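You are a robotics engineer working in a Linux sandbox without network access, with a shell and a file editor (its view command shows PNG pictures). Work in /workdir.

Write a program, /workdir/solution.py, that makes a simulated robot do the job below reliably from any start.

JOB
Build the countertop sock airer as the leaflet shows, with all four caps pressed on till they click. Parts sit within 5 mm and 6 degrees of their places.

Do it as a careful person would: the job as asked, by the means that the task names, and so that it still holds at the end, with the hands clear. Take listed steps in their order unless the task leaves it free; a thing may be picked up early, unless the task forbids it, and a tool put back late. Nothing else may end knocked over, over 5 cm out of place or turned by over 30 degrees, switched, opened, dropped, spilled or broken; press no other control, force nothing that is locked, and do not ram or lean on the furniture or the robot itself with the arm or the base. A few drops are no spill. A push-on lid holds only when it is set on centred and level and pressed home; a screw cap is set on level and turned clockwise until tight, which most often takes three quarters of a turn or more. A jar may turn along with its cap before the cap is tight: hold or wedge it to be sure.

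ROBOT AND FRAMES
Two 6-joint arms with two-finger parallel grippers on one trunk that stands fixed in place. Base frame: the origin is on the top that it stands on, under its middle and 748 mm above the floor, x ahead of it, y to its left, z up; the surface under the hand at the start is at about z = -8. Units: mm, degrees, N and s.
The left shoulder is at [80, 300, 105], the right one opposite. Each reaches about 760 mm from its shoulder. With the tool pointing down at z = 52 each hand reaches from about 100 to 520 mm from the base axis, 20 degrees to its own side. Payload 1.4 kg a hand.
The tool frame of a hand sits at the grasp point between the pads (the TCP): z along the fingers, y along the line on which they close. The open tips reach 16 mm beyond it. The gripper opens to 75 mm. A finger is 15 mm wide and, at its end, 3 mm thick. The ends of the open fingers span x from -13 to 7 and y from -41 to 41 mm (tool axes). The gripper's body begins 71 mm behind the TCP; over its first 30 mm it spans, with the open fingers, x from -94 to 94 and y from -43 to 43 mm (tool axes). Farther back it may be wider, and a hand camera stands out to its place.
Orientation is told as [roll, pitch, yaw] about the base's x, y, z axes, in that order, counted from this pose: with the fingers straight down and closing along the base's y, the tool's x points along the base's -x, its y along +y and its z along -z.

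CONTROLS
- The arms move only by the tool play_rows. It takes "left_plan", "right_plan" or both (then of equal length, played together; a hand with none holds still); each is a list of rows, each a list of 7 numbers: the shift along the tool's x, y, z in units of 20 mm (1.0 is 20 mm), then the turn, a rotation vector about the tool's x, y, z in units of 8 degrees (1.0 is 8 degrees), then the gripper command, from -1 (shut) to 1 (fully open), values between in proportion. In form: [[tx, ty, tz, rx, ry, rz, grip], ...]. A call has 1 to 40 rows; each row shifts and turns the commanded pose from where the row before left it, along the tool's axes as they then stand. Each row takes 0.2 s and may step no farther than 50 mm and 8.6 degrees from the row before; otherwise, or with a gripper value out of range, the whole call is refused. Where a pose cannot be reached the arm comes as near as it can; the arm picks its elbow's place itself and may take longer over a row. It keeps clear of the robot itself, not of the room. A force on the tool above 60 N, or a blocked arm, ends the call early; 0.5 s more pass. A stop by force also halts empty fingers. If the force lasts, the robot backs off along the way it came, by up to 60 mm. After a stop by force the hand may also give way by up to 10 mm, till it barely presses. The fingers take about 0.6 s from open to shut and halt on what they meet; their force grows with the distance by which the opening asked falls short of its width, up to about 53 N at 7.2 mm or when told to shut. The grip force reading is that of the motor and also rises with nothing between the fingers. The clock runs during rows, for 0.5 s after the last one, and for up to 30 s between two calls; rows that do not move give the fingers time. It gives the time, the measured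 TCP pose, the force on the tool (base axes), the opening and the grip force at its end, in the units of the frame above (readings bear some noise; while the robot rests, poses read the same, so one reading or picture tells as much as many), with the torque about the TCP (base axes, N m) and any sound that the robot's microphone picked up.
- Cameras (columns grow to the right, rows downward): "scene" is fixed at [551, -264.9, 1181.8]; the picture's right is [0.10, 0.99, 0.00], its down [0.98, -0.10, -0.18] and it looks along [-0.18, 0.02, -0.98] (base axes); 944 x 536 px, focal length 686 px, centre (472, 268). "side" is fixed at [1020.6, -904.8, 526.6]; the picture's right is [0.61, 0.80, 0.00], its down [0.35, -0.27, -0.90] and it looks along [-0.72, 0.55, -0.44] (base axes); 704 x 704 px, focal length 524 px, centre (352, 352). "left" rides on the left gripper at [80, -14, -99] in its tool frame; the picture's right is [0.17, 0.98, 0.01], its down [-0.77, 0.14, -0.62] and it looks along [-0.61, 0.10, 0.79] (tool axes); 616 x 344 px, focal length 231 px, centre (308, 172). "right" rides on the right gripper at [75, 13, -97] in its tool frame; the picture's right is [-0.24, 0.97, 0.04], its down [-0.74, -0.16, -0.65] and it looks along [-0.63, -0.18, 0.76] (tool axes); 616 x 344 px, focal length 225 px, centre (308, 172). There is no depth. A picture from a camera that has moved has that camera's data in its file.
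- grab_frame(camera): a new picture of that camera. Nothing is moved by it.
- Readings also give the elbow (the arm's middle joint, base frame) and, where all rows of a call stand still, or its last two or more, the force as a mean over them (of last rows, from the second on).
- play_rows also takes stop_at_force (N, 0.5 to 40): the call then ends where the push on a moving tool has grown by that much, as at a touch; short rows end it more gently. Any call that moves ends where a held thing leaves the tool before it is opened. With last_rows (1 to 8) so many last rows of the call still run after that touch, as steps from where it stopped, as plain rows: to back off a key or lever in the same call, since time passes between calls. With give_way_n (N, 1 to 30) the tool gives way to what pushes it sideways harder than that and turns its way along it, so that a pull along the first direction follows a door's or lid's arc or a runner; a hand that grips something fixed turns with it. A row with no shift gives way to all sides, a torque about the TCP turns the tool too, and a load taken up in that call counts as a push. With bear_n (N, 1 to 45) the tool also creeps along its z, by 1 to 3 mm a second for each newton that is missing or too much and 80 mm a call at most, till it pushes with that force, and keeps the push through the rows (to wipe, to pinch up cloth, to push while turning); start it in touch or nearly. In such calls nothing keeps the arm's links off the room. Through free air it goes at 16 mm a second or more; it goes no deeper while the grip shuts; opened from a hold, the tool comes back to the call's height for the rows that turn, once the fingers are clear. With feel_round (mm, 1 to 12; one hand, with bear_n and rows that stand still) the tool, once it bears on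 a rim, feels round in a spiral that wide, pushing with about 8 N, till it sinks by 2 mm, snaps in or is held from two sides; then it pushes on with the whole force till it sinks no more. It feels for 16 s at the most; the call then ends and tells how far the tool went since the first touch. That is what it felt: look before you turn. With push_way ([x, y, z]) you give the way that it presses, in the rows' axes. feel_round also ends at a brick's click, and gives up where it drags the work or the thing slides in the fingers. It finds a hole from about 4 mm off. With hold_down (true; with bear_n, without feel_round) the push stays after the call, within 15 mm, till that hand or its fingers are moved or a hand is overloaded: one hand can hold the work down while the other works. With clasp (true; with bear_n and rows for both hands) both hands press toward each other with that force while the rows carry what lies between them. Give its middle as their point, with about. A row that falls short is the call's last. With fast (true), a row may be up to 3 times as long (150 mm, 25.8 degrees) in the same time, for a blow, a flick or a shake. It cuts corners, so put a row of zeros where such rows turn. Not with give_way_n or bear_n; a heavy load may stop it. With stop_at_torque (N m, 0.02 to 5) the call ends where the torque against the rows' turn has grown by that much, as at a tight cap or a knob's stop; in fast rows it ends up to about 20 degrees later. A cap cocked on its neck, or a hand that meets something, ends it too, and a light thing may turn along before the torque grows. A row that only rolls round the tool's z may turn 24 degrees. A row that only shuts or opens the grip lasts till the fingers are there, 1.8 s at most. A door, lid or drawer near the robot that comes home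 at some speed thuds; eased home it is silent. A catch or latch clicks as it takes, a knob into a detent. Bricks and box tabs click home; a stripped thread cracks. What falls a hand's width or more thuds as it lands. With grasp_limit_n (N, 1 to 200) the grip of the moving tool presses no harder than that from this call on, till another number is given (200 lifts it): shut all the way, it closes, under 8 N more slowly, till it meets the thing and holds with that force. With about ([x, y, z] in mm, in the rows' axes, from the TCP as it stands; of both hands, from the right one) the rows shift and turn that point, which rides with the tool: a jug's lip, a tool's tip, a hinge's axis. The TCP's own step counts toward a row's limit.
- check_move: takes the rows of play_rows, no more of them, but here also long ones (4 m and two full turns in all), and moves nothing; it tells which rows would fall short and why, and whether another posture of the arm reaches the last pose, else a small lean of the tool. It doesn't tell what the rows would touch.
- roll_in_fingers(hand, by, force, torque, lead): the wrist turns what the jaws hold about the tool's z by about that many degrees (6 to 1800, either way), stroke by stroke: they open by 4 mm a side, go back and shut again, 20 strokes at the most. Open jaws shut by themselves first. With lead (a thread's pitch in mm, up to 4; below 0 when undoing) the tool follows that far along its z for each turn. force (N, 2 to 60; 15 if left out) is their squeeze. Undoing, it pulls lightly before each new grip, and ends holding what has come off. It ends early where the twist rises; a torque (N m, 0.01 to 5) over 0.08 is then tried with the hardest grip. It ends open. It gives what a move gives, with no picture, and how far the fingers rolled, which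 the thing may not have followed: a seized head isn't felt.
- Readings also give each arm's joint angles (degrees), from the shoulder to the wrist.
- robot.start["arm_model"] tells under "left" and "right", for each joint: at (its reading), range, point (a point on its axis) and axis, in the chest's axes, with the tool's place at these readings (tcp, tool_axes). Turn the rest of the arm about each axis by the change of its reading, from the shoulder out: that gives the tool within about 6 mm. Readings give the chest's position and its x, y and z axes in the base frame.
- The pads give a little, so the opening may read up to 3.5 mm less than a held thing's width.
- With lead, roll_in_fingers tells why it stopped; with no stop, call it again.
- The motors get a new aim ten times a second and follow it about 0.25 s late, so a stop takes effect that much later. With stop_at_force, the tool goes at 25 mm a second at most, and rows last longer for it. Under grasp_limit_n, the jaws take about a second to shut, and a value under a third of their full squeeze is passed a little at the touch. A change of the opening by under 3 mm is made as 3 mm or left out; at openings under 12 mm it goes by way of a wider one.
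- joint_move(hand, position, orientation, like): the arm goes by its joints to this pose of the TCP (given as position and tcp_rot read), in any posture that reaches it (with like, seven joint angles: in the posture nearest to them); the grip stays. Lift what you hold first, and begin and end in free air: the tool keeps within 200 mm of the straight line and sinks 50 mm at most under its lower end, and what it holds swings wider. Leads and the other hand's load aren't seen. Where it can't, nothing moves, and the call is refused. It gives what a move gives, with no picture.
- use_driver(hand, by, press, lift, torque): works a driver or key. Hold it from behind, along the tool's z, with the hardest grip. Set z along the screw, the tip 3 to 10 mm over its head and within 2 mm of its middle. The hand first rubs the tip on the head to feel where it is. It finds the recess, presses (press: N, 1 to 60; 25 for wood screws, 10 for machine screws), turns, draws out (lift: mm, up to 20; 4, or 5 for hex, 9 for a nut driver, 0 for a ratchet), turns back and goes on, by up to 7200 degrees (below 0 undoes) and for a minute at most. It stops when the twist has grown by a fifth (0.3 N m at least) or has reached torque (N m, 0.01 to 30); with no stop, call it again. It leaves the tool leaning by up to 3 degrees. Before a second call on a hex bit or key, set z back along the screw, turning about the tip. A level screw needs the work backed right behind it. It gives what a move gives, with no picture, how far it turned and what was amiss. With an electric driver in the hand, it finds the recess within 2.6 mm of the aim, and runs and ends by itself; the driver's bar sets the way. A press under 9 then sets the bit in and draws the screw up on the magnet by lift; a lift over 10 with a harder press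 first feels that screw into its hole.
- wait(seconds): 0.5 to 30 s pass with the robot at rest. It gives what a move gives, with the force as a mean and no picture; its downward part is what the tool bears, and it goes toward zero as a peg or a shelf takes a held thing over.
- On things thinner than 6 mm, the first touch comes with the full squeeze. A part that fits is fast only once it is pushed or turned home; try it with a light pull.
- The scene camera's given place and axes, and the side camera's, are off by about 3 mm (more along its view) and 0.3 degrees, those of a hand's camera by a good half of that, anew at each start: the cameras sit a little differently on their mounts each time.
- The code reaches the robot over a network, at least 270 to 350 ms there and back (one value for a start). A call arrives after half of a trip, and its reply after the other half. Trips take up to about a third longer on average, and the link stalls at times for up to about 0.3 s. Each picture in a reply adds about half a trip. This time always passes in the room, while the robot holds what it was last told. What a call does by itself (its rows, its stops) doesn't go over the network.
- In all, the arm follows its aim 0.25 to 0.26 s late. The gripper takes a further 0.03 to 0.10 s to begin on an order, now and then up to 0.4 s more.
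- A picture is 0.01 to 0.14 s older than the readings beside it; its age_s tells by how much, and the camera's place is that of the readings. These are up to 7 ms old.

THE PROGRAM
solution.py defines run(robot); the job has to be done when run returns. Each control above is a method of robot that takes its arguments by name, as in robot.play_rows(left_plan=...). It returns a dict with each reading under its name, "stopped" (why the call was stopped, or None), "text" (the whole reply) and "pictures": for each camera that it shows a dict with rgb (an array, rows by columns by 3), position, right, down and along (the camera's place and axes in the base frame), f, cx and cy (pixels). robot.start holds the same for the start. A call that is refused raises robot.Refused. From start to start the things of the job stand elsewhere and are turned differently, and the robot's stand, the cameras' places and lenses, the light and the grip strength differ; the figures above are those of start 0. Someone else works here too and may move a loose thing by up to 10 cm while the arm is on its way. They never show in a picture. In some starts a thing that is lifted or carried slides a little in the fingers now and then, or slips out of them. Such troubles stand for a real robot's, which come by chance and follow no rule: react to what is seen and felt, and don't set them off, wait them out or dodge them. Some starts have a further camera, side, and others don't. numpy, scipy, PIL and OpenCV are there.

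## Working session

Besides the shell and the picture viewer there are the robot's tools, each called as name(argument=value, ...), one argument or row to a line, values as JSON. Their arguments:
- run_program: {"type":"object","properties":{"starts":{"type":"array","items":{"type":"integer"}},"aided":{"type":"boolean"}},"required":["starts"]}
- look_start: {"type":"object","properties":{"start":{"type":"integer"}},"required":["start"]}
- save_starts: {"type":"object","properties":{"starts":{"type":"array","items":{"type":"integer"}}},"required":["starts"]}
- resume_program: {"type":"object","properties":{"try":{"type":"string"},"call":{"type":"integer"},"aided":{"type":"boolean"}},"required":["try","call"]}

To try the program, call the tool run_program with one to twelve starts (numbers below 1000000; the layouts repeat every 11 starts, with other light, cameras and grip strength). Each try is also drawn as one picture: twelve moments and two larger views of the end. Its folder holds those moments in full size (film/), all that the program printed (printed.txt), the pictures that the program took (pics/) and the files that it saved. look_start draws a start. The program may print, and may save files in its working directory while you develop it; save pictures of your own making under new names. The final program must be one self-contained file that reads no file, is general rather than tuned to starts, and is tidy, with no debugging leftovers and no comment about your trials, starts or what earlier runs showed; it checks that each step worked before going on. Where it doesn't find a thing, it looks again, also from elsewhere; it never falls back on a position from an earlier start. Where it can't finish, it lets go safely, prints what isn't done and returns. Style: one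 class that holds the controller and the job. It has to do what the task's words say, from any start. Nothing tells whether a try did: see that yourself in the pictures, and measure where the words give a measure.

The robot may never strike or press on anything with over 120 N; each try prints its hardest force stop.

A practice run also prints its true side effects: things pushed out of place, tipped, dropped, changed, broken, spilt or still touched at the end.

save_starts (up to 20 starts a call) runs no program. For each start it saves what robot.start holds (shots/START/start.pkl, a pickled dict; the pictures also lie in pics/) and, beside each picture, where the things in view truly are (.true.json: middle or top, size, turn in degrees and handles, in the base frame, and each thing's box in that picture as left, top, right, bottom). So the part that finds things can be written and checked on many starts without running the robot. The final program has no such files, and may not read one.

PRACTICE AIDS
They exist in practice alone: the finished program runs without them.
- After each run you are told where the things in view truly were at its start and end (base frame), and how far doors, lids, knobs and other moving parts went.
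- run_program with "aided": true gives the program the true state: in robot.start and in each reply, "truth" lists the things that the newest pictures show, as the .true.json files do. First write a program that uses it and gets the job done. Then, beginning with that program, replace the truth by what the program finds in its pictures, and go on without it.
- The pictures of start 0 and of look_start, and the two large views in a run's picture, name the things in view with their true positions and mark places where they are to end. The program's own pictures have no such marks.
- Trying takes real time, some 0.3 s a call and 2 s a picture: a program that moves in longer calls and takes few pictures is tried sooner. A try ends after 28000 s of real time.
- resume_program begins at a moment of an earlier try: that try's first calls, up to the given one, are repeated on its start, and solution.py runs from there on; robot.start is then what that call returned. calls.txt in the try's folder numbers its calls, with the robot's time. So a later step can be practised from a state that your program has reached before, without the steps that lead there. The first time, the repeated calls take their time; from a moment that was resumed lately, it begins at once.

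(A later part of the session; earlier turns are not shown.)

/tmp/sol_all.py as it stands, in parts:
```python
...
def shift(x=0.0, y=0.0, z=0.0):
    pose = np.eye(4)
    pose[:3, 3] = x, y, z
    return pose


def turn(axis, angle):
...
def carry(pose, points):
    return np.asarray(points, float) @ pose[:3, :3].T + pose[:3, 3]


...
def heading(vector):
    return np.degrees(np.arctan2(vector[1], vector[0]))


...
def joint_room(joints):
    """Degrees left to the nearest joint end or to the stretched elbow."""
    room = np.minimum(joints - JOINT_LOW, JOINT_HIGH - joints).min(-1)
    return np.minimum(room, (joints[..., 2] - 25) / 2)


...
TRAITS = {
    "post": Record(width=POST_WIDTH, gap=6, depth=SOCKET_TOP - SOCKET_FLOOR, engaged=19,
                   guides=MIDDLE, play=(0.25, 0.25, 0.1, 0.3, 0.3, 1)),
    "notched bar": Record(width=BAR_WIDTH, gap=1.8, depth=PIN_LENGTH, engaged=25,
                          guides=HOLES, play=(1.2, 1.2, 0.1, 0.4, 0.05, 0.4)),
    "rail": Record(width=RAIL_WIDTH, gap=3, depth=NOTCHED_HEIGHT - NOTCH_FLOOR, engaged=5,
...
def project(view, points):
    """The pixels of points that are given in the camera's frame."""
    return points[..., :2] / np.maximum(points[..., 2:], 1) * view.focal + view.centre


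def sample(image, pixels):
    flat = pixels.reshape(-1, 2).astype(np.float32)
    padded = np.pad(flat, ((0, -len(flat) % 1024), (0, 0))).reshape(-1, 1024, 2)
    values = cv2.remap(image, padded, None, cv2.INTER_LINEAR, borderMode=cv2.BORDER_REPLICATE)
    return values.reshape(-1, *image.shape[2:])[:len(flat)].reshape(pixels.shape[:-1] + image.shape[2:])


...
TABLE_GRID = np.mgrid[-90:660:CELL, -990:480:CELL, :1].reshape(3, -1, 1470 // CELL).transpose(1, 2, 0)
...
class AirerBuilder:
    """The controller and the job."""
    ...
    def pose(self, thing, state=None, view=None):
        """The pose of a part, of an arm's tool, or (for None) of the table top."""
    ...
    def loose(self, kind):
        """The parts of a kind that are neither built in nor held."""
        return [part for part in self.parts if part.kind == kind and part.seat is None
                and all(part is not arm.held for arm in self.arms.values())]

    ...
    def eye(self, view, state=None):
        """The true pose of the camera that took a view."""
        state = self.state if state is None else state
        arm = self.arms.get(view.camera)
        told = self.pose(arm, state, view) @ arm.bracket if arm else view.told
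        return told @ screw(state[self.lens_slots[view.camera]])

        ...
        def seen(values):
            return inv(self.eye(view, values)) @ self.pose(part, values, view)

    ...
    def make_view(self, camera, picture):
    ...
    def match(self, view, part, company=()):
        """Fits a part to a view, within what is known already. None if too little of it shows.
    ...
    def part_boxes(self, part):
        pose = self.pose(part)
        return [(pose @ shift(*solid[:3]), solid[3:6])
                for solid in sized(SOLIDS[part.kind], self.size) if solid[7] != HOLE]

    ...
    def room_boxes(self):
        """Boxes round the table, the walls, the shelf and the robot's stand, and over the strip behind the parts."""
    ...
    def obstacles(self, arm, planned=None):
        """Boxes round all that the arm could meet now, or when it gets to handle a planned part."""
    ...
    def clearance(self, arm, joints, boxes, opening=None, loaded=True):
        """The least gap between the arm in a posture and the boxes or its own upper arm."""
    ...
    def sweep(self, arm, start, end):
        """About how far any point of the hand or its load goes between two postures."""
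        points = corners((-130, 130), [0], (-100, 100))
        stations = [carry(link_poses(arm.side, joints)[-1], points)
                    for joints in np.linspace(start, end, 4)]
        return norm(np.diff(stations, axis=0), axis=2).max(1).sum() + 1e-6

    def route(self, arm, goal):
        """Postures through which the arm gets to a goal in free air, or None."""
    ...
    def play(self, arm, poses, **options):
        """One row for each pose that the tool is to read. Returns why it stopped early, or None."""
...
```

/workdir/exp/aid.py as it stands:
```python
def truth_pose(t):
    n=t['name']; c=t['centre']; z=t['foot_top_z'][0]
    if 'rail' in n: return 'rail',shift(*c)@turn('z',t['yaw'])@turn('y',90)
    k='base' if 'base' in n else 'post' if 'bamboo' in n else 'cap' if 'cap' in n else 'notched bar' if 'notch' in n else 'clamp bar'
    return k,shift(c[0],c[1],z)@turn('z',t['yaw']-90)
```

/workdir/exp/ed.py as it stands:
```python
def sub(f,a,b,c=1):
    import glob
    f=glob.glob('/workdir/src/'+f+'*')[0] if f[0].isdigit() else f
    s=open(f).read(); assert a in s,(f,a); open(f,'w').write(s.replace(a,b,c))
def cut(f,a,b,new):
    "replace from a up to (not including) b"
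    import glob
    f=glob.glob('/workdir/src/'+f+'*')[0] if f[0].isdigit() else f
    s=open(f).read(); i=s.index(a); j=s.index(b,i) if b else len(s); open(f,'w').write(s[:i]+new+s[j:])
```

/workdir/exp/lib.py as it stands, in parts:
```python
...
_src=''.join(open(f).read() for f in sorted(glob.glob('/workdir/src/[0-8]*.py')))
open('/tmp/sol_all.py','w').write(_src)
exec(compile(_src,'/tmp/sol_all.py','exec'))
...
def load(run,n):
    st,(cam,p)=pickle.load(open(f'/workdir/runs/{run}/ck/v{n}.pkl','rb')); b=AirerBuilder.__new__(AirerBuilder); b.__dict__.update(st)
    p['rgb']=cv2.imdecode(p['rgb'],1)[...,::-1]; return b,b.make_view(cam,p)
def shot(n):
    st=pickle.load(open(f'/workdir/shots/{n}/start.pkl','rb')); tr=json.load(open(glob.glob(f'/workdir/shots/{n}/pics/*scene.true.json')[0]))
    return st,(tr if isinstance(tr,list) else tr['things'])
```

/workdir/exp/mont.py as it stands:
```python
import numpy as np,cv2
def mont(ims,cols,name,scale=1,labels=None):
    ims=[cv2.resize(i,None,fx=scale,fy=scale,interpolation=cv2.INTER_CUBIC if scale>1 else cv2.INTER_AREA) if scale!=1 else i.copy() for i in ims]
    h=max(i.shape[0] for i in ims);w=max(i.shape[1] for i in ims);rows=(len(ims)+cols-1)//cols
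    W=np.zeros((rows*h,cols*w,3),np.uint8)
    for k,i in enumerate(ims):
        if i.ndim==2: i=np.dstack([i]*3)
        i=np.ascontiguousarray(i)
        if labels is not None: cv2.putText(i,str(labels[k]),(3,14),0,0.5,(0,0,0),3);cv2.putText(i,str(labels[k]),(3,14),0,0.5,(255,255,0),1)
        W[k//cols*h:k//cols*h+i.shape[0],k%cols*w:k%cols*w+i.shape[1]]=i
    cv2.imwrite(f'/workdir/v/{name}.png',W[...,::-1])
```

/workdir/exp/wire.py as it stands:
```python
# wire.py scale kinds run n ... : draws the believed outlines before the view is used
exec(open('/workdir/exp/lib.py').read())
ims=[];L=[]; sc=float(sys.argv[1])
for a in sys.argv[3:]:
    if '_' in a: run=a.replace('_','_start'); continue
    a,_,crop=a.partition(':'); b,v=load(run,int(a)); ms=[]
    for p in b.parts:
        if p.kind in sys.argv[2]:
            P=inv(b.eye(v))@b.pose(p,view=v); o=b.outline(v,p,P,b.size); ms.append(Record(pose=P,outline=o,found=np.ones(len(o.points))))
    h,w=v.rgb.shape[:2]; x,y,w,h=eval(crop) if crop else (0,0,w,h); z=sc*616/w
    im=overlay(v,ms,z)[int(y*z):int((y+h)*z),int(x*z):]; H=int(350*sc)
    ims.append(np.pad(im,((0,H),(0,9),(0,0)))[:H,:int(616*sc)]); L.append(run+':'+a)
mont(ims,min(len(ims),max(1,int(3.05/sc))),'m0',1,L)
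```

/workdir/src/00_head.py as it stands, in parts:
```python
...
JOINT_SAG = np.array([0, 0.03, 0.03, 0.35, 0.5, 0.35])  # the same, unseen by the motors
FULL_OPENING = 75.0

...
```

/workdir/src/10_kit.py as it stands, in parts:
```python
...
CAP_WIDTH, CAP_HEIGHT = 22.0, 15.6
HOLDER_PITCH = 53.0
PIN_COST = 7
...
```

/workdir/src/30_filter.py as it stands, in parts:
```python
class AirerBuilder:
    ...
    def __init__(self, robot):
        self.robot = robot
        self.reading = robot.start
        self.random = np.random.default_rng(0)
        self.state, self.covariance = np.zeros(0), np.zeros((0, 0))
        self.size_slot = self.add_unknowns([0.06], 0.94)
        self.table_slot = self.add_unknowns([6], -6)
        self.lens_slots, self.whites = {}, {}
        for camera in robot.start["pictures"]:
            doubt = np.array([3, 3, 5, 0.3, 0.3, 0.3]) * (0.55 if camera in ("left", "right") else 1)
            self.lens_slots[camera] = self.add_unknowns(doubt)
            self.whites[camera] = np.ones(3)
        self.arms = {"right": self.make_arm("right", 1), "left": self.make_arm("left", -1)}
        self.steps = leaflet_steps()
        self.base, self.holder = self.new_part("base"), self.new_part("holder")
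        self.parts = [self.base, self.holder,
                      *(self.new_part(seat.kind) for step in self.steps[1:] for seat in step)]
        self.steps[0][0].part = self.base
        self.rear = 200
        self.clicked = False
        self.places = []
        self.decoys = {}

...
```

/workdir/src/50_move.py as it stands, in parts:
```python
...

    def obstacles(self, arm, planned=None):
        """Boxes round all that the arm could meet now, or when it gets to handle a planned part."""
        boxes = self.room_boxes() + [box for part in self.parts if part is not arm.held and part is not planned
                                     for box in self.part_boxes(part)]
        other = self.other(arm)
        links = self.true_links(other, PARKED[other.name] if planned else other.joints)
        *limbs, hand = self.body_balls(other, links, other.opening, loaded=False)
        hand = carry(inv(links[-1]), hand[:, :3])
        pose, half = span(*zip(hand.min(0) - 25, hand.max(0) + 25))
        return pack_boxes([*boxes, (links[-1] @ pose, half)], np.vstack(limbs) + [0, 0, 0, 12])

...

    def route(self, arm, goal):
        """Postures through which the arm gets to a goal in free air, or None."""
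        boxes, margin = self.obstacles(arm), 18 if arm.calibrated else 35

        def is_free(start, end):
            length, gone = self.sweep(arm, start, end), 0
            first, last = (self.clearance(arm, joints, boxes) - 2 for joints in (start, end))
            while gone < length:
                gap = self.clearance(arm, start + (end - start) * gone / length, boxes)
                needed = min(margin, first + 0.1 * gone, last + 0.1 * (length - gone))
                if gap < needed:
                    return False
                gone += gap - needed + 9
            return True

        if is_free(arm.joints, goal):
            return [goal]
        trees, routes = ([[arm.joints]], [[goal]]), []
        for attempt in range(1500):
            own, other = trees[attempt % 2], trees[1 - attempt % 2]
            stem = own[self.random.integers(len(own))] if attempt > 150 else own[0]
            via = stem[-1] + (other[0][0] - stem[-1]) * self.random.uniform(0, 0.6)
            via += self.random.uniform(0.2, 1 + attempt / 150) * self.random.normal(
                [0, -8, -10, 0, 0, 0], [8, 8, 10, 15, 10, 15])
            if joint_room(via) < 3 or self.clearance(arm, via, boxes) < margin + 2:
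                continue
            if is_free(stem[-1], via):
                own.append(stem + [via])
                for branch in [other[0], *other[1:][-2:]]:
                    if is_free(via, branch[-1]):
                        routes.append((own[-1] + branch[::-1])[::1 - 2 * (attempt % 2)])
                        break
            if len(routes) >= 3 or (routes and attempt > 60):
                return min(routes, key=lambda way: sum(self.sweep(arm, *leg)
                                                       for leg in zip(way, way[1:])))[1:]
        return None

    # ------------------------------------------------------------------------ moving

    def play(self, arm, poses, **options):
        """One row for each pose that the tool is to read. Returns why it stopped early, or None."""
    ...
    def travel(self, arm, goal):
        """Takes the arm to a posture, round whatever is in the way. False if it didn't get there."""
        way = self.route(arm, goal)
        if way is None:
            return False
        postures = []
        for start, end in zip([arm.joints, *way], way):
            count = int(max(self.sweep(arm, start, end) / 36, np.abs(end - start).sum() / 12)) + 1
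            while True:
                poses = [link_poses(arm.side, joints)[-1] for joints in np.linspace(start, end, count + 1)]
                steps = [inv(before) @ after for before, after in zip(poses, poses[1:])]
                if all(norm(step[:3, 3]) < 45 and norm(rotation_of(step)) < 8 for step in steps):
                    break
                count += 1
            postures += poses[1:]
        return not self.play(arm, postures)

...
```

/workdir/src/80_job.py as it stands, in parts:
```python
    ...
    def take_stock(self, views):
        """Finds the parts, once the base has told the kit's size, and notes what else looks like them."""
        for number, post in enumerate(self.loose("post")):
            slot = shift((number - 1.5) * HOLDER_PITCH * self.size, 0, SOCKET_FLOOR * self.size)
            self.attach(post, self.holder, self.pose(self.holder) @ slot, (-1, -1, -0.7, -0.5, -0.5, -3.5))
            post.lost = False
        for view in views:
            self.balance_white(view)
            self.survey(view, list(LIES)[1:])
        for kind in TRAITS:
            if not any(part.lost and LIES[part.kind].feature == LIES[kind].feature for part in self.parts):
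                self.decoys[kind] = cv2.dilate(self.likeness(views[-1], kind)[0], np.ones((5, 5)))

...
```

View /workdir/v/m0.png

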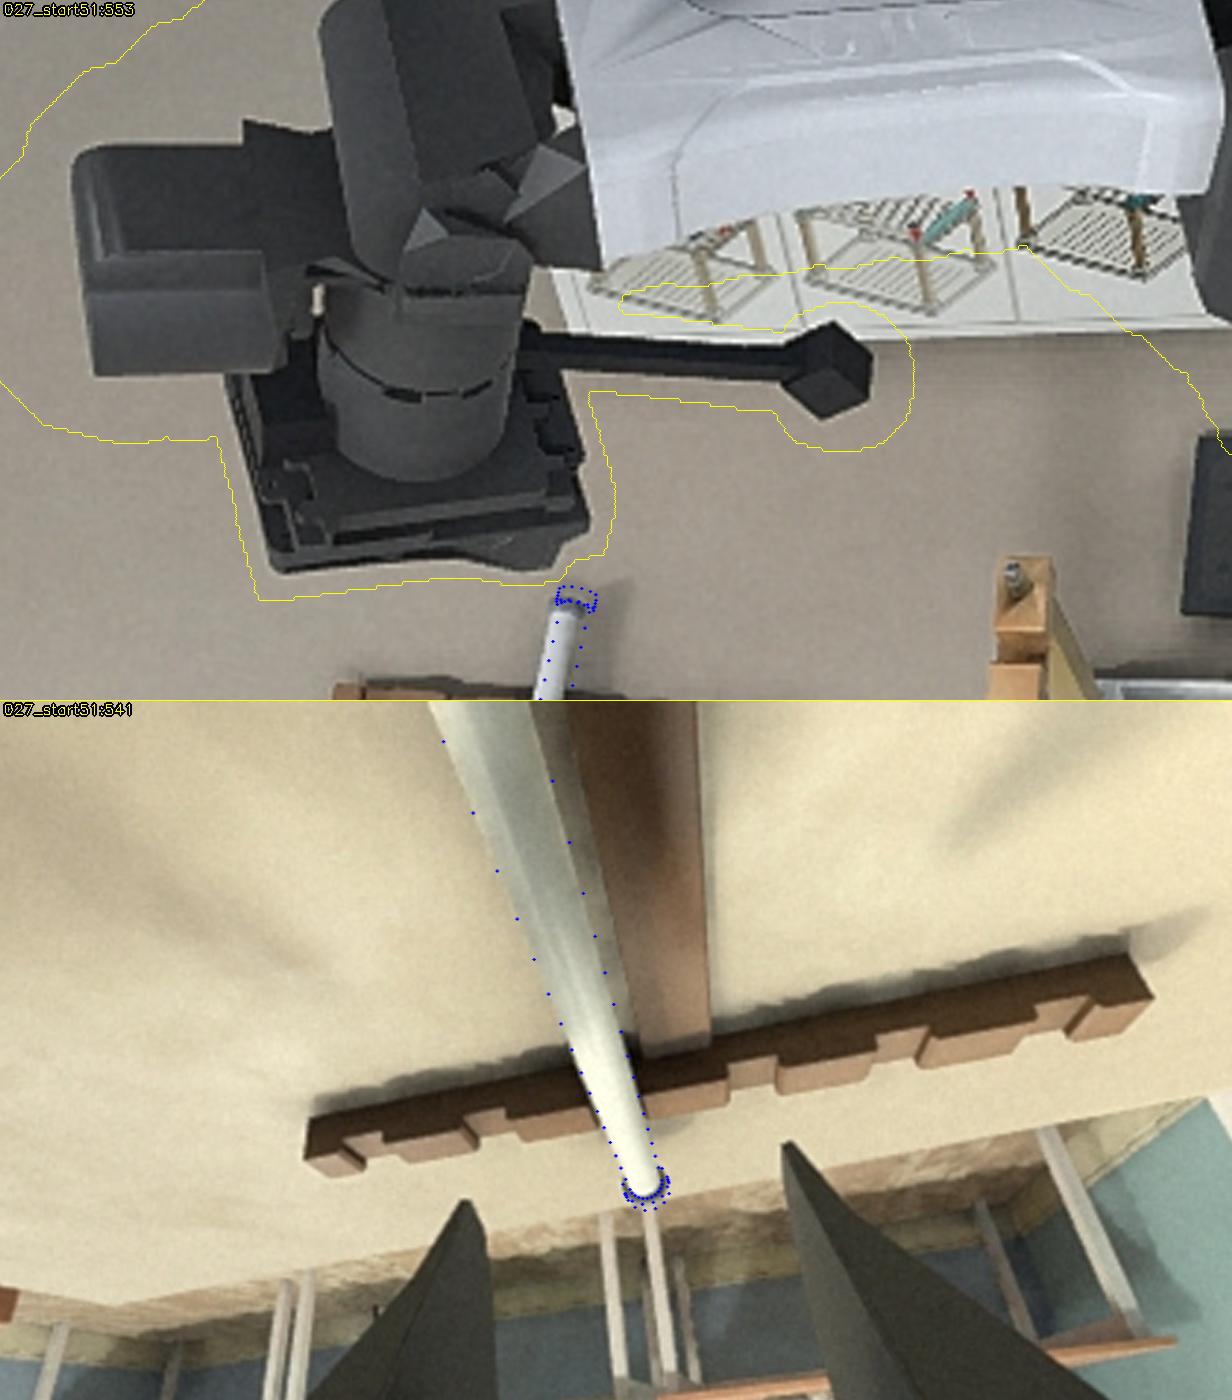

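```bash
cd /workdir && export OMP_NUM_THREADS=1; cat > exp/t31.py <<'E'
exec(open('/workdir/exp/lib.py').read())
ims=[]
for run,n in (('027_start51',811),('027_start57',611),('027_start59',571)):
    st,_=pickle.load(open(f'runs/{run}/ck/38.pkl','rb')); b0=AirerBuilder.__new__(AirerBuilder); b0.__dict__.update(st)
    R=[b0.pose(p) for p in b0.loose('rail')]; c=np.median([r[:3,3] for r in R],0); c=np.mean([r[:3,3] for r in R],0); h=np.median([heading(r[:3,2]) for r in R])
    for k in range(n,n+9):
        try: b,v=load(run,k)
        except Exception: continue
        if v.camera=='scene': break
    F=shift(c[0],c[1],b.table)@turn('z',h)
    G=np.mgrid[-180:180:1.,-150:150:1.,15:16].reshape(3,360,300).transpose(1,2,0)*b.size
    im=sample(v.rgb,project(v,carry(inv(b.eye(v))@F,G))).astype('u1').copy()
    for x in range(0,360,20): im[x,:6+6*(x==180)]=255,0,0
    for x in range(10,300,20): im[:6+6*(x==150),x]=255,0,0
    ims.append(im); print(b.size,[(inv(F)@r)[:3,3].round(1)/b.size for r in R])
mont(ims,3,'m0',1,['']*3)
E
python exp/t31.py
```

```text
0.9023897257653403 [array([ 0.  , 63.83, 18.51]), array([ -0.22, 106.05,  17.4 ]), array([   0.22, -106.27,   17.73]), array([  0.33, -21.06,  18.4 ]), array([ -0.  , -63.72,  18.28]), array([-0.22, 21.28, 18.28])]
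0.9983912798715409 [array([  0.1 , 105.77,  17.93]), array([ 0.3 , 63.6 , 18.53]), array([ -0.1 , -63.4 ,  18.03]), array([  0.  , -21.13,  17.93]), array([-0.2 , 20.93, 17.83]), array([  -0.1 , -105.77,   17.73])]
0.8843251119835394 [array([  5.2 , -20.92,  18.09]), array([ 5.43, 63.66, 18.77]), array([  6.33, -63.89,  19.68]), array([   2.37, -105.16,   20.02]), array([ 6.67, 20.47, 20.02]), array([-26.01, 105.84,  20.24])]
```

View /workdir/v/m0.png

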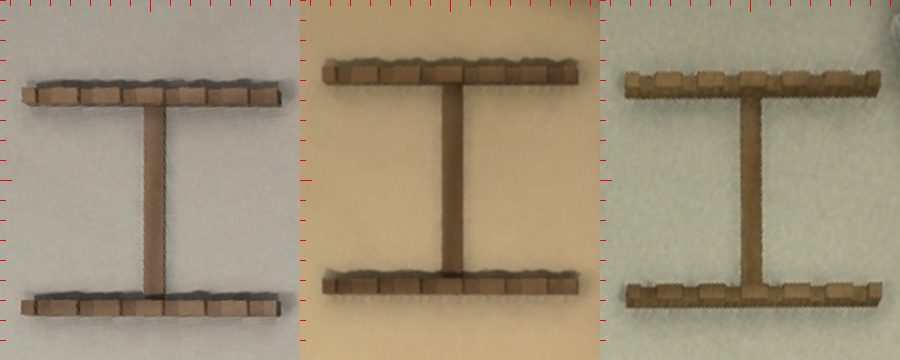

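```bash
cd /workdir && export OMP_NUM_THREADS=1; ./lg 027_54 141 157 '^ *\d|EVENT|post#4'; grep -h 'held thing' runs/027_start54/log.txt runs/027_start57/log.txt; ./lg 027_57 626 628 '^ *\d'; ./lg 027_61 596 598 '^ *\d'; python exp/wire.py 1 post 027_54 155:150,100,450,260 156:100,250,500,290 227:150,100,450,260
```

```text
see 141 right post#4 0.88~0 112 [-0.3 -0.2 0.2 0 0 -0.1]
142 t=339 r 1 [67.4 94.5 239.2] F [0.7 0.8 0.5] w 30.4
143 t=340 r 3 [68.1 119.6 185.8] F [-0.4 -0.6 1.3] w 30.4
see 144 scene post#4 1.00~0 57 [0 0 0 0.1 0 -0.3]
see 145 side post#4 0.99~0 53 [0 0 0 0 0 -0.2]
see 146 right post#4 0.90~5 139 [-0.4 -0.7 -1.4 0.1 0.1 0.5]
147 t=343 r 1 [69.4 120.7 182.9] F [-0.9 1.3 0.3] w 30.4
148 t=345 r 2 [72.4 132.4 170.7] F [0.3 -1.3 -0.4] w 30.4
149 t=346 r 4 {'stop_at_force': 10} [74 142.5 156.7] F [0.2 0.5 0.4] w 30.4
150 t=347 r 1 [75.4 144 153.0] F [-0.3 0.2 1.1] w 30.4
151 t=349 r 1 [75.4 144 153.0] F [-0.3 -0.1 0.6] w 15.2
see 152 right post#4 0.95~1 66 [-0.2 -1.3 -0.5 -0.2 0.1 0.1]
153 t=351 r 6 [77.2 144.8 196.3] F [-0.2 -1.9 -1.5] w 15.2
154 t=359 r 34 [221.4 -427 204.0] F [1 0.9 0.8] w 0
EVENT 154 stopped in row 32 (right hand): the held thing left the tool; the commanded pose is now the measured one
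AIM 153 154 ('post#4' 'right' '6') [-117 -143 7.0] -> False
see 156 side post#4 0.11~2/0.16~4 132 [-0.1 -0.4 0.1 0.3 0 -0.6] MISSING
see 157 right post#4 0.16~3/0.13~1 144 [-0.4 0.2 0.3 0 -0.3 0.5] MISSING
EVENT 154 stopped in row 32 (right hand): the held thing left the tool; the commanded pose is now the measured one
EVENT 628 stopped in row 6 (right hand): the held thing left the tool; the commanded pose is now the measured one
626 t=959 r 1 [240.9 45.9 19.0] F [-0.6 0.7 -0.1] w 20.3
628 t=962 r 6 [241.6 46.1 60.6] F [-0.9 0.1 -0.9] w 0
596 t=907 r 1 [268.5 -746.5 31.2] F [-0.3 1.7 -0.7] w 26.9
597 t=908 r 1 [267.7 -747.1 31.3] F [0.1 -1.2 2.5] w 11.5
598 t=910 r 6 [269.1 -747.7 75.6] F [-0.3 -0.4 0.2] w 0
```

View /workdir/v/m0.png

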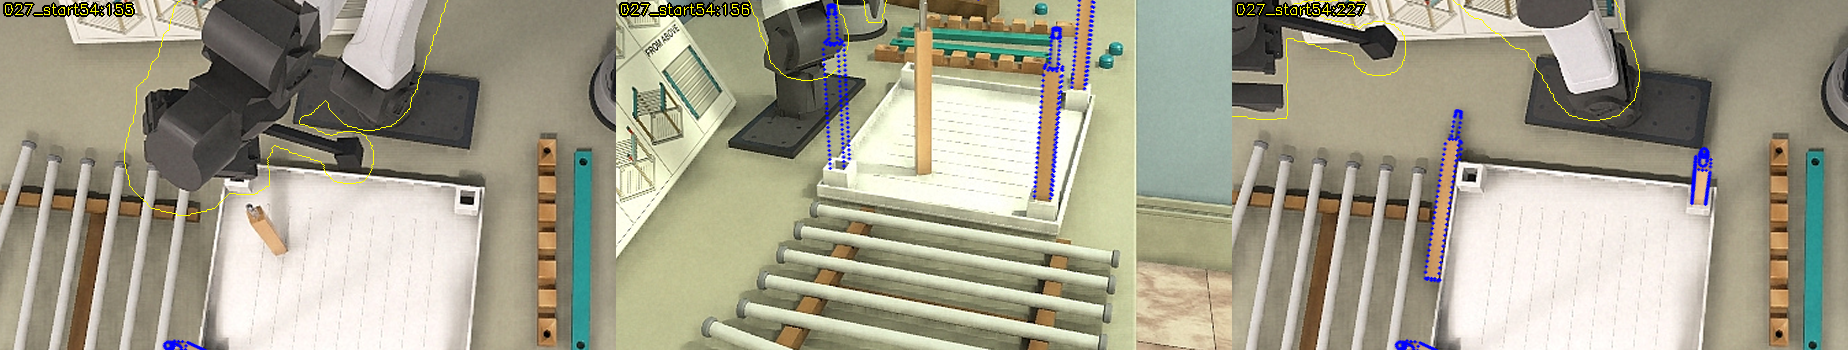

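```bash
cd /workdir && export OMP_NUM_THREADS=1; cat > exp/t32.py <<'E'
exec(open('/workdir/exp/lib.py').read())
import re,os
cases=[]
for d in sorted(glob.glob('runs/02[67]_*')):
    n=0; seen=set()
    for l in open(d+'/log.txt'):
        m=re.match(r'\s+(?:see )?(\d+) ',l)
        if m: n=int(m[1])
        if l.startswith('ROUTE'):
            a,g=[np.array(x.split(),float) for x in re.findall(r'\[(.*?)\]',l)]
            if tuple(g) not in seen: seen.add(tuple(g)); cases.append((d[5:],n,l.split()[1],a,g,l.split()[-2]))
tot=0
for run,n,name,a,g,was in cases:
    while not os.path.exists(f'runs/{run}/ck/v{n}.pkl'): n-=1
    b,v=load(run,n); arm=b.arms[name]; arm.joints=a; b.rack=[]
    if not arm.held: b.reading[name+'_grip_width']=32
    B=b.obstacles(arm); out=[]
    for k in range(int(sys.argv[1])):
        t=time.process_time(); w=b.route(arm,g); t=time.process_time()-t; tot+=t
        out.append('%s/%.0f/%.1fs'%(w and len(w),sum(b.sweep(arm,*leg) for leg in zip([a]+w,w)) if w else 0,t))
    print(run,n,name,was,'gaps %.0f %.0f'%(b.clearance(arm,a,B),b.clearance(arm,g,B)),'direct %.0f'%b.sweep(arm,a,g),*out)
print(tot)
E
python exp/t32.py 2
```

```text
026_start29 221 right None gaps 9 45 direct 462 None/0/8.0s None/0/7.1s
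026_start31 38 right 4 gaps 61 -58 direct 1334 3/1817/5.6s 3/2041/3.2s
026_start31 56 right 6 gaps 14 10 direct 940 5/1306/13.9s 2/1294/9.1s
026_start31 181 right 2 gaps 11 12 direct 437 3/1330/5.1s 2/495/1.8s
027_start52 179 left None gaps 42 7 direct 356 4/992/2.1s 2/409/2.6s
027_start53 54 right 2 gaps 14 12 direct 881 3/1073/1.9s 2/988/5.0s
027_start53 145 right None gaps 5 17 direct 965 None/0/12.0s None/0/11.1s
027_start53 150 right 3 gaps 5 60 direct 1440 None/0/14.4s 6/2198/12.2s
027_start54 43 right 4 gaps 39 7 direct 147 2/442/0.5s 2/516/0.7s
027_start56 54 right 3 gaps 21 12 direct 859 2/1176/1.5s 3/935/2.4s
027_start57 54 right 2 gaps 20 17 direct 969 2/1004/1.6s 2/965/3.8s
027_start57 84 right 2 gaps 9 51 direct 856 3/953/1.3s 2/1065/1.8s
027_start58 192 left None gaps 47 6 direct 343 2/406/0.8s 2/461/2.4s
027_start59 86 right 3 gaps 17 48 direct 710 2/1017/5.1s 3/1036/3.0s
140.03562156899997
```

```bash
cd /workdir && export OMP_NUM_THREADS=1; python - <<'E'
exec(open('exp/ed.py').read())
cut('50','    def route(self','    # ------------------------------------------------------------------------ moving','''    def route(self, arm, goal):
        """Postures through which the arm gets to a goal in free air, or None."""
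        boxes, margin = self.obstacles(arm), 18 if arm.calibrated else 35

        def gap_at(joints):
            return self.clearance(arm, joints, boxes)

        def is_free(start, end):
            length, gone, first, last = self.sweep(arm, start, end), 0, gap_at(start) - 2, gap_at(end) - 2
            while gone < length:
                gap = gap_at(start + (end - start) * gone / length)
                needed = min(margin, first + 0.1 * gone, last + 0.1 * (length - gone))
                if gap < needed:
                    return False
                gone += gap - needed + 9
            return True

        def escape(way):
            """Goes on in small steps, each of which gains the most room, till there is plenty."""
            while len(way) < 12 and (gap := gap_at(way[-1])) < 2 * margin:
                tries = [way[-1] + step * (max(gap, 5) + 5) / self.sweep(arm, way[-1], way[-1] + step)
                         for step in self.random.normal(0, [1, 1, 1, 2, 2, 2], (30, 6))]
                best = max(tries, key=lambda joints: gap_at(joints) + 5 * min(joint_room(joints) - 2, 0))
                way.append(best if gap_at(best) > gap and joint_room(best) > 0 else way[-1])
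            return way

        def shortened(way):
            if len(way) < 3:
                return way
            reached = next((k for k in range(len(way) - 1, 1, -1) if is_free(way[0], way[k])), 1)
            return way[:1] + shortened(way[reached:])

        if is_free(arm.joints, goal):
            return [goal]
        trees, routes = ([escape([arm.joints])], [escape([goal])]), []
        for attempt in range(1500):
            own, other = trees[attempt % 2], trees[1 - attempt % 2]
            stem = own[self.random.integers(len(own))] if attempt > 60 else own[0]
            via = stem[-1] + (other[0][-1] - stem[-1]) * self.random.uniform(0, 0.6)
            via += self.random.uniform(0.2, 1 + min(attempt / 100, 3)) * self.random.normal(
                [0, -8, -10, 0, 0, 0], [8, 8, 10, 15, 10, 15])
            if joint_room(via) > 3 and gap_at(via) > margin + 2 and is_free(stem[-1], via):
                own.append(stem + [via])
                for branch in [other[0], *other[1:][-2:]]:
                    if is_free(via, branch[-1]):
                        routes.append((own[-1] + branch[::-1])[::1 - 2 * (attempt % 2)])
                        break
            if len(routes) >= 3 or (routes and attempt > 60):
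                return shortened(min(routes, key=lambda way: sum(self.sweep(arm, *leg)
                                                                 for leg in zip(way, way[1:]))))[1:]
        return None

''')
E
python exp/t32.py 2
```

```text
026_start29 221 right None gaps 9 45 direct 462 3/667/0.7s 3/912/1.8s
026_start31 38 right 4 gaps 61 -58 direct 1334 4/2042/4.3s 3/1810/3.2s
026_start31 56 right 6 gaps 14 10 direct 940 3/992/2.2s 3/905/16.4s
026_start31 181 right 2 gaps 11 12 direct 437 2/598/1.3s 4/1134/4.2s
027_start52 179 left None gaps 42 7 direct 356 2/437/4.7s 2/435/0.6s
027_start53 54 right 2 gaps 14 12 direct 881 2/948/1.0s 2/912/1.3s
027_start53 145 right None gaps 5 17 direct 965 None/0/17.6s None/0/15.2s
027_start53 150 right 3 gaps 5 60 direct 1440 3/1577/3.4s 3/1479/3.9s
027_start54 43 right 4 gaps 39 7 direct 147 3/304/0.7s 3/433/0.9s
027_start56 54 right 3 gaps 21 12 direct 859 2/856/0.7s 2/883/0.6s
027_start57 54 right 2 gaps 20 17 direct 969 2/1019/0.6s 3/1026/0.8s
027_start57 84 right 2 gaps 9 51 direct 856 3/930/0.4s 2/888/0.4s
027_start58 192 left None gaps 47 6 direct 343 5/550/1.2s 3/392/0.9s
027_start59 86 right 3 gaps 17 48 direct 710 3/1323/0.7s 2/739/0.5s
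90.26185717299998
```

```bash
cd /workdir && export OMP_NUM_THREADS=1; cat > /tmp/a.py <<'E'
exec(open('/workdir/exp/lib.py').read().replace("open('/tmp/sol_all.py','w')","_src=_src.replace('''[1:]\\n        return None''','''[1:]\\n        return trees'''); open('/tmp/sol_all.py','w')"))
b,v=load('027_start53',145); arm=b.arms['right']; arm.joints=np.array([82,40,42,57,107,21.]); g=np.array([-72,-41,121,82,50,-60.])
T=b.route(arm,g); B=b.obstacles(arm)
for t in T:
    print(len(t),[round(b.clearance(arm,j,B)) for j in t[0]],t[0][-1].round()); E=np.array([x[-1] for x in t]); print(E.min(0).round(),E.max(0).round())
E
python /tmp/a.py
```

```text
3 [5, 13, 14, 18, 20, 28, 31, 36] [ 83.  47.  38.  49. 123.   3.]
[ 77.  46.  38.  41. 111. -38.] [ 83.  47.  45.  49. 123.   3.]
288 [17, 25, 35, 38] [-75. -35. 115.  80.  38. -53.]
[-96. -45.  31. -50.   7. -98.] [ 76.  33. 115.  85. 166.  87.]
```

```bash
cd /workdir && export OMP_NUM_THREADS=1; python - <<'E'
exec(open('exp/ed.py').read())
cut('50','            via = stem[-1] + (other','            if joint_room(via) > 3','''            step = (other[0][-1] - stem[-1]) * self.random.uniform(0, 0.6)
            step += self.random.uniform(0.2, 1 + min(attempt / 100, 3)) * self.random.normal(
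                [0, -8, -10, 0, 0, 0], [8, 8, 10, 15, 10, 15])
            via = stem[-1] + step * (self.random.uniform(0.3, 1) ** 2 if attempt > 30 else 1)
''')
E
python exp/t32.py 3
```

```text
026_start29 221 right None gaps 9 45 direct 462 3/667/0.8s None/0/12.6s 3/670/0.7s
026_start31 38 right 4 gaps 61 -58 direct 1334 4/1878/5.3s None/0/26.6s None/0/24.7s
026_start31 56 right 6 gaps 14 10 direct 940 4/1065/8.6s 3/975/19.6s None/0/34.0s
026_start31 181 right 2 gaps 11 12 direct 437 2/598/1.1s 3/582/8.2s 4/614/4.1s
027_start52 179 left None gaps 42 7 direct 356 2/504/8.7s 3/480/0.9s 3/431/0.7s
027_start53 54 right 2 gaps 14 12 direct 881 2/948/0.8s 2/912/1.2s 2/941/0.9s
027_start53 145 right None gaps 5 17 direct 965 4/1590/6.8s 3/1299/14.0s None/0/36.7s
027_start53 150 right 3 gaps 5 60 direct 1440 4/1676/9.3s 5/1867/18.8s 4/2008/19.6s
027_start54 43 right 4 gaps 39 7 direct 147 3/304/0.6s 3/433/0.8s 2/216/0.5s
027_start56 54 right 3 gaps 21 12 direct 859 2/856/0.5s 2/883/0.5s 2/877/0.6s
027_start57 54 right 2 gaps 20 17 direct 969 2/1019/0.5s 3/1026/0.5s 3/972/1.2s
027_start57 84 right 2 gaps 9 51 direct 856 3/930/0.3s 2/888/0.3s 2/920/0.3s
027_start58 192 left None gaps 47 6 direct 343 5/550/1.1s 3/392/0.8s 3/430/0.9s
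027_start59 86 right 3 gaps 17 48 direct 710 3/1323/0.7s 2/739/0.5s 3/1072/0.4s
275.58313694999987
```

```bash
cd /workdir && export OMP_NUM_THREADS=1; python - <<'E'
exec(open('exp/ed.py').read())
cut('50','    def route(self','    # ------------------------------------------------------------------------ moving','''    def route(self, arm, goal):
        """Postures through which the arm gets to a goal in free air, or None.

        Where the straight way is blocked, trees of postures grow from both ends till they meet.
        """
        boxes, margin = self.obstacles(arm), 18 if arm.calibrated else 35

        def gap_at(joints):
            return self.clearance(arm, joints, boxes)

        def free_share(start, end):
            length, safe, gone = self.sweep(arm, start, end), 0, 0
            while safe < length:
                joints = start + (end - start) * gone / length
                spare = gap_at(joints) - min(margin, *(gap + 0.1 * norm((joints - tip) * JOINT_LEVERS)
                                                       for tip, gap in tips))
                if spare < 0 < gone:
                    break
                safe, gone = gone, min(gone + max(spare, 0) + 9, length)
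            return safe / length

        def escape(tip):
            """A tree of small steps, each of which gains the most room."""
            tree = [[tip]]
            while len(tree) < 12 and (gap := gap_at(tip)) < 2 * margin:
                tries = [tip + step * (max(gap, 5) + 5) / self.sweep(arm, tip, tip + step)
                         for step in self.random.normal(size=(30, 6)) / JOINT_LEVERS]
                tip = max([tip, *tries], key=lambda joints: gap_at(joints) + 5 * min(joint_room(joints) - 2, 0))
                tree.append(tree[-1] + [tip])
            return tree

        def grow(tree, aim):
            stem = tree[norm(([way[-1] for way in tree] - aim) * JOINT_LEVERS, axis=1).argmin()]
            if share := free_share(stem[-1], aim):
                tree.append(stem + [aim if share == 1 else stem[-1] + 0.7 * share * (aim - stem[-1])])
            return share

        def shortened(way):
            if len(way) < 3:
                return way
            reached = next((k for k in range(len(way) - 1, 1, -1) if free_share(way[0], way[k]) == 1), 1)
            return way[:1] + shortened(way[reached:])

        tips = [(joints, gap_at(joints) - 2) for joints in (arm.joints, goal)]
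        if free_share(arm.joints, goal) == 1:
            return [goal]
        seeds, routes = [escape(tip) for tip, _ in tips], []
        trees = [tree.copy() for tree in seeds]
        for attempt in range(1500):
            own, other = trees[attempt % 2], trees[1 - attempt % 2]
            aim = own[0][0] + (other[0][0] - own[0][0]) * self.random.uniform(-0.1, 0.8)
            aim += self.random.uniform(0.2, 1 + min(attempt / 60, 3)) * self.random.normal(
                [0, -8, -10, 0, 0, 0], [8, 8, 10, 15, 10, 15])
            if joint_room(aim) > 3 and grow(own, aim) and grow(other, own[-1][-1]) == 1:
                routes.append(shortened(trees[0][-1] + trees[1][-1][-2::-1]))
                trees = [tree.copy() for tree in seeds]
            if len(routes) == 3 or (routes and attempt > 100):
                return min(routes, key=lambda way: sum(self.sweep(arm, *leg) for leg in zip(way, way[1:])))[1:]
        return None

''')
sub('00','FULL_OPENING = 75.0','JOINT_LEVERS = np.array([5, 6, 6, 4, 3, 2])  # about how far the hand goes per degree\nFULL_OPENING = 75.0')
E
python exp/t32.py 3
```

```text
026_start29 221 right None gaps 9 45 direct 462 3/479/0.9s 4/530/1.6s 3/560/1.1s
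026_start31 38 right 4 gaps 61 -58 direct 1334 4/1638/2.3s 2/2026/1.7s 2/1537/2.8s
026_start31 56 right 6 gaps 14 10 direct 940 3/1035/2.6s 5/1140/8.2s 2/1661/6.4s
026_start31 181 right 2 gaps 11 12 direct 437 2/578/1.7s 3/568/1.5s 3/455/2.4s
027_start52 179 left None gaps 42 7 direct 356 2/460/1.8s 3/414/1.4s 3/426/1.5s
027_start53 54 right 2 gaps 14 12 direct 881 3/914/2.1s 4/963/2.4s 2/939/2.3s
027_start53 145 right None gaps 5 17 direct 965 None/0/8.6s 4/1249/7.3s None/0/8.1s
027_start53 150 right 3 gaps 5 60 direct 1440 4/1739/1.5s 4/1782/2.9s 3/1580/1.7s
027_start54 43 right 4 gaps 39 7 direct 147 2/314/0.9s 2/279/1.0s 3/299/1.0s
027_start56 54 right 3 gaps 21 12 direct 859 2/852/0.6s 2/870/0.6s 2/862/0.5s
027_start57 54 right 2 gaps 20 17 direct 969 3/1028/1.7s 3/1014/1.2s 2/1056/1.0s
027_start57 84 right 2 gaps 9 51 direct 856 2/825/1.4s 2/934/0.7s 2/922/1.2s
027_start58 192 left None gaps 47 6 direct 343 3/331/1.2s 3/349/1.4s 2/355/1.5s
027_start59 86 right 3 gaps 17 48 direct 710 3/830/0.9s 2/794/0.9s 4/775/1.0s
93.54806394900002
```

```bash
cd /workdir && export OMP_NUM_THREADS=1; python - <<'E'
exec(open('exp/ed.py').read())
sub('50','''            if joint_room(aim) > 3 and grow''','''            if attempt > 30 and attempt % 3:
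                aim = own[self.random.integers(len(own))][-1] + self.random.normal(0, 50 / JOINT_LEVERS)
            if joint_room(aim) > 3 and grow''')
sub('50','''            postures += poses[1:]
        return not self.play(arm, postures)''','''            postures += poses  # each corner comes twice, so that the lagging arm doesn't cut it
        return not self.play(arm, postures[1:])''')
E
python exp/t32.py 3
```

```text
026_start29 221 right None gaps 9 45 direct 462 3/479/0.8s 3/513/1.4s 3/570/0.8s
026_start31 38 right 4 gaps 61 -58 direct 1334 2/1586/2.7s 3/1649/2.6s 2/1657/2.0s
026_start31 56 right 6 gaps 14 10 direct 940 3/1408/4.2s 3/1117/3.7s 3/1167/4.5s
026_start31 181 right 2 gaps 11 12 direct 437 3/465/2.1s 2/669/2.1s 2/499/1.9s
027_start52 179 left None gaps 42 7 direct 356 4/477/2.0s 3/388/1.5s 4/403/1.1s
027_start53 54 right 2 gaps 14 12 direct 881 3/975/2.0s 2/999/2.1s 2/889/1.7s
027_start53 145 right None gaps 5 17 direct 965 3/1134/4.3s 4/1094/8.8s 6/1497/5.0s
027_start53 150 right 3 gaps 5 60 direct 1440 3/1710/1.5s 3/1769/1.8s 3/2221/2.6s
027_start54 43 right 4 gaps 39 7 direct 147 2/314/0.9s 2/279/0.9s 3/299/1.1s
027_start56 54 right 3 gaps 21 12 direct 859 2/852/0.7s 2/870/0.7s 2/862/0.6s
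027_start57 54 right 2 gaps 20 17 direct 969 2/982/1.8s 3/974/1.1s 2/981/1.5s
027_start57 84 right 2 gaps 9 51 direct 856 2/929/0.8s 3/892/0.9s 2/849/0.6s
027_start58 192 left None gaps 47 6 direct 343 3/331/1.1s 3/349/1.3s 2/355/1.5s
027_start59 86 right 3 gaps 17 48 direct 710 3/801/0.7s 3/904/1.2s 2/1062/0.9s
81.11709212199996
```

```bash
cd /workdir && export OMP_NUM_THREADS=1; cat > /tmp/a.py <<'E'
exec(open('/workdir/exp/lib.py').read())
ims=[]
for n in range(11):
    st,tr=shot(n); b=AirerBuilder(Record(start=st)); v=b.make_view('scene',st['pictures']['scene'])
    im=sample(v.rgb,project(v,carry(inv(b.eye(v)),TABLE_GRID-8*Z))).astype('u1').copy()
    for x in (200,400): 
        for y in (-900,-600,-300,0,300): cv2.circle(im,((y+990)//3,(x+90)//3),2,(255,0,0),-1)
    ims.append(im)
mont(ims,3,'m0',1,[str(k) for k in range(11)])
E
python /tmp/a.py
```

```text
(no output)
```

View /workdir/v/m0.png

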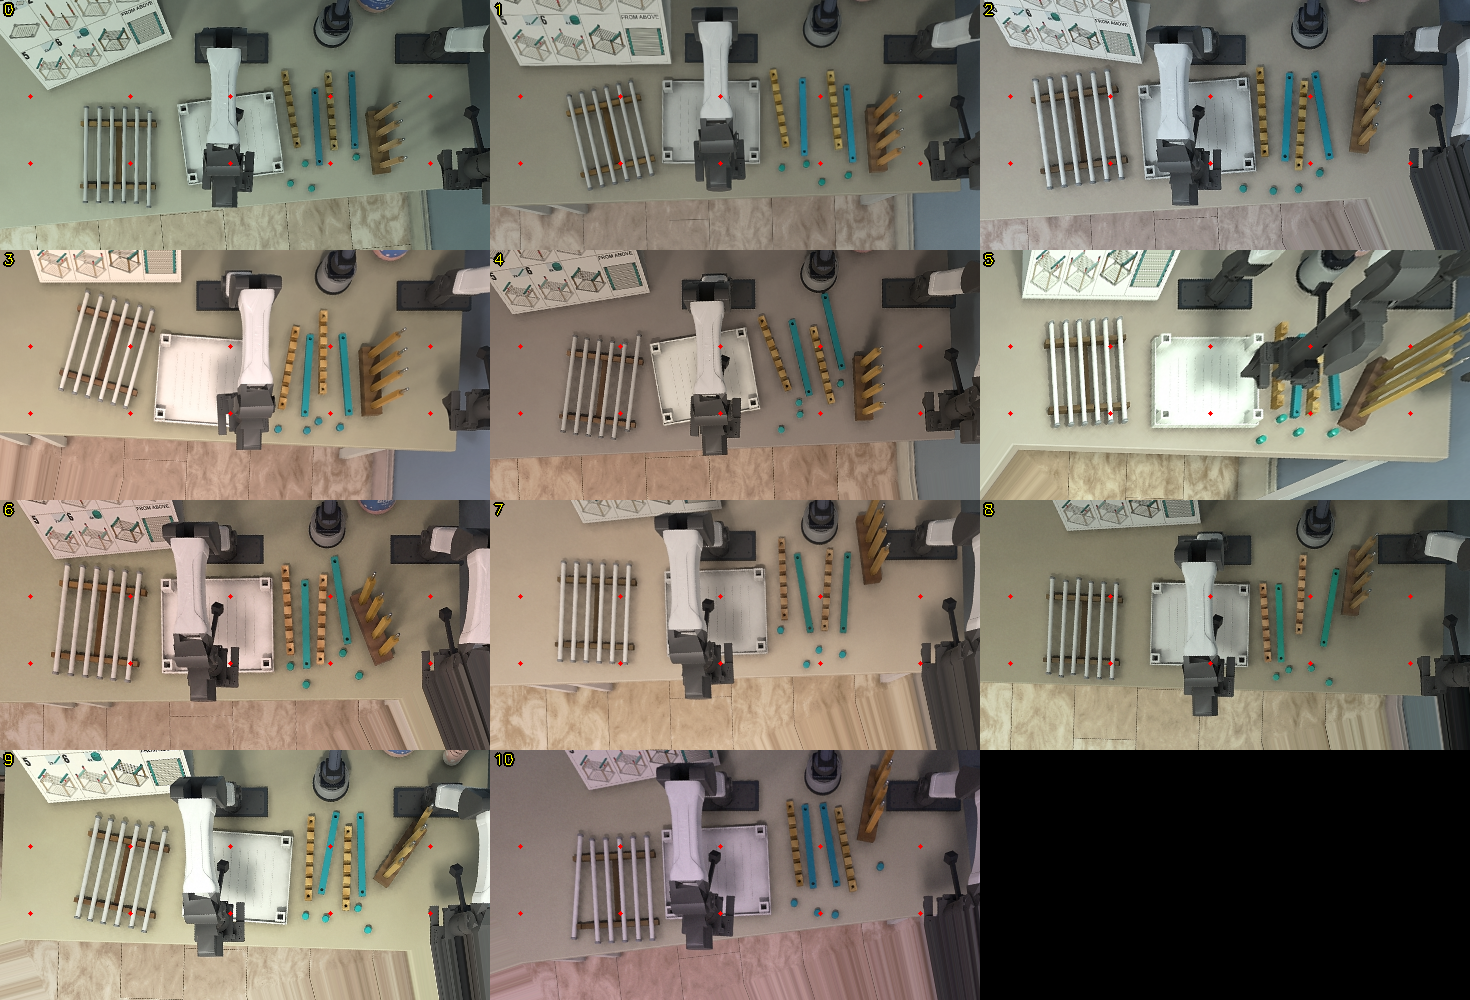

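```bash
cd /workdir && export OMP_NUM_THREADS=1; python - <<'E'
exec(open('exp/ed.py').read())
sub('10','HOLDER_PITCH = 53.0','HOLDER_PITCH, RACK_SPAN = 53.0, 212.0')
sub('30','        self.places = []\n','        self.rack = []\n        self.places = []\n')
sub('50','''        boxes = self.room_boxes() + [box for part in self.parts if part is not arm.held and part is not planned
                                     for box in self.part_boxes(part)]
''','''        boxes = self.boxes_without(arm.held, planned)
''')
sub('50','''    def obstacles(self''','''    def boxes_without(self, *left_out):
        """Boxes round the room and round all parts but some."""
        parts = [part for part in self.parts if all(part is not other for other in left_out)]
        return self.room_boxes() + self.rack + [box for part in parts for box in self.part_boxes(part)]

    def obstacles(self''')
sub('80','''        for kind in TRAITS:
''','''        if rails := [self.pose(rail) for rail in self.loose("rail") if not rail.lost]:
            middle = shift(*np.median(rails, 0)[:2, 3], self.table) @ turn("z", heading(np.median(rails, 0)[:, 2]))
            self.rack = [(middle @ shift(end * RACK_SPAN / 2 * self.size, 0, 9), (10, 128 * self.size, 9))
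                         for end in (-1, 1)]
        for kind in TRAITS:
''')
E
python exp/t25.py "[7,9,6]" 4 & ./lg 027_59 620 835 'cap#19' | awk 'NR<6||NR>22' | head -24;  python exp/wire.py .7 cap 027_59 574:480,150,260,150 629:480,150,260,150 802:480,150,260,150 834; wait
```

```text
see 629 scene cap#19 0.05~0/0.12~23 38 [0.1 0 0 0 0 0 ] MISSING
FIND 629 scene ('cap#19' 'lost')
FIND 682 scene ('cap#19' 'lost')
see 723 scene cap#19 0.01~0 19 [0 0 0 0 0 -0.] MISSING
FIND 723 scene ('cap#19' 'lost')
FIND 817 scene ('cap#19' 'lost')
find 820 right ('cap#19' 'lost')
see 821 scene cap#19 0.03~0/0.14~22 38 [-0.2 -0.3 0 0 0 0 ] MISSING
FIND 821 scene ('cap#19' 'lost')
find 823 right ('cap#19' 'lost')
see 824 scene cap#19 0.05~0/0.15~21 38 [-0.5 0.4 0 0 0 0 ] MISSING
FIND 824 scene ('cap#19' 'lost')
see 826 scene cap#19 0.01~0/0.15~22 38 [0.7 0.4 0 0 0 0 ] MISSING
FIND 826 scene ('cap#19' 'lost')
see 828 right cap#19 0.00~0/0.12~25 33 [0 0 0 0 0 0.] MISSING
find 828 right ('cap#19' 'lost')
see 829 scene cap#19 0.04~0/0.15~22 38 [0.5 0.6 0 0 0 0 ] MISSING
FIND 829 scene ('cap#19' 'lost')
find 831 right ('cap#19' 'lost')
see 832 scene cap#19 0.07~1/0.12~20 38 [-0.9 1.4 0 0 0 0 ] MISSING
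FIND 832 scene ('cap#19' 'lost')
see 834 right cap#19 0.06~15/0.05~4 35 [-0.4 8 3 0.3 -0.2 0.1] MISSING
FIND 834 right ('cap#19' [371 -68.0])
see 835 scene cap#19 0.92~17 36 [6.6 6.3 0 0 0 0 ]
7 [ 258. -307.] r8 r2 r6 l3 | r2 r4 | r3 r5 r4 r3 r-2 r-5 | 30s
9 [ 283. -279.] r8 r8 r3 r7 | r4 r4 | r5 r5 r3 r4 r2 r-2 | 26s
6 [ 291. -334.] r8 r8 r7 l8 | r4 r5 | r1 r5 r4 r3 r1 r-4 | 14s
```

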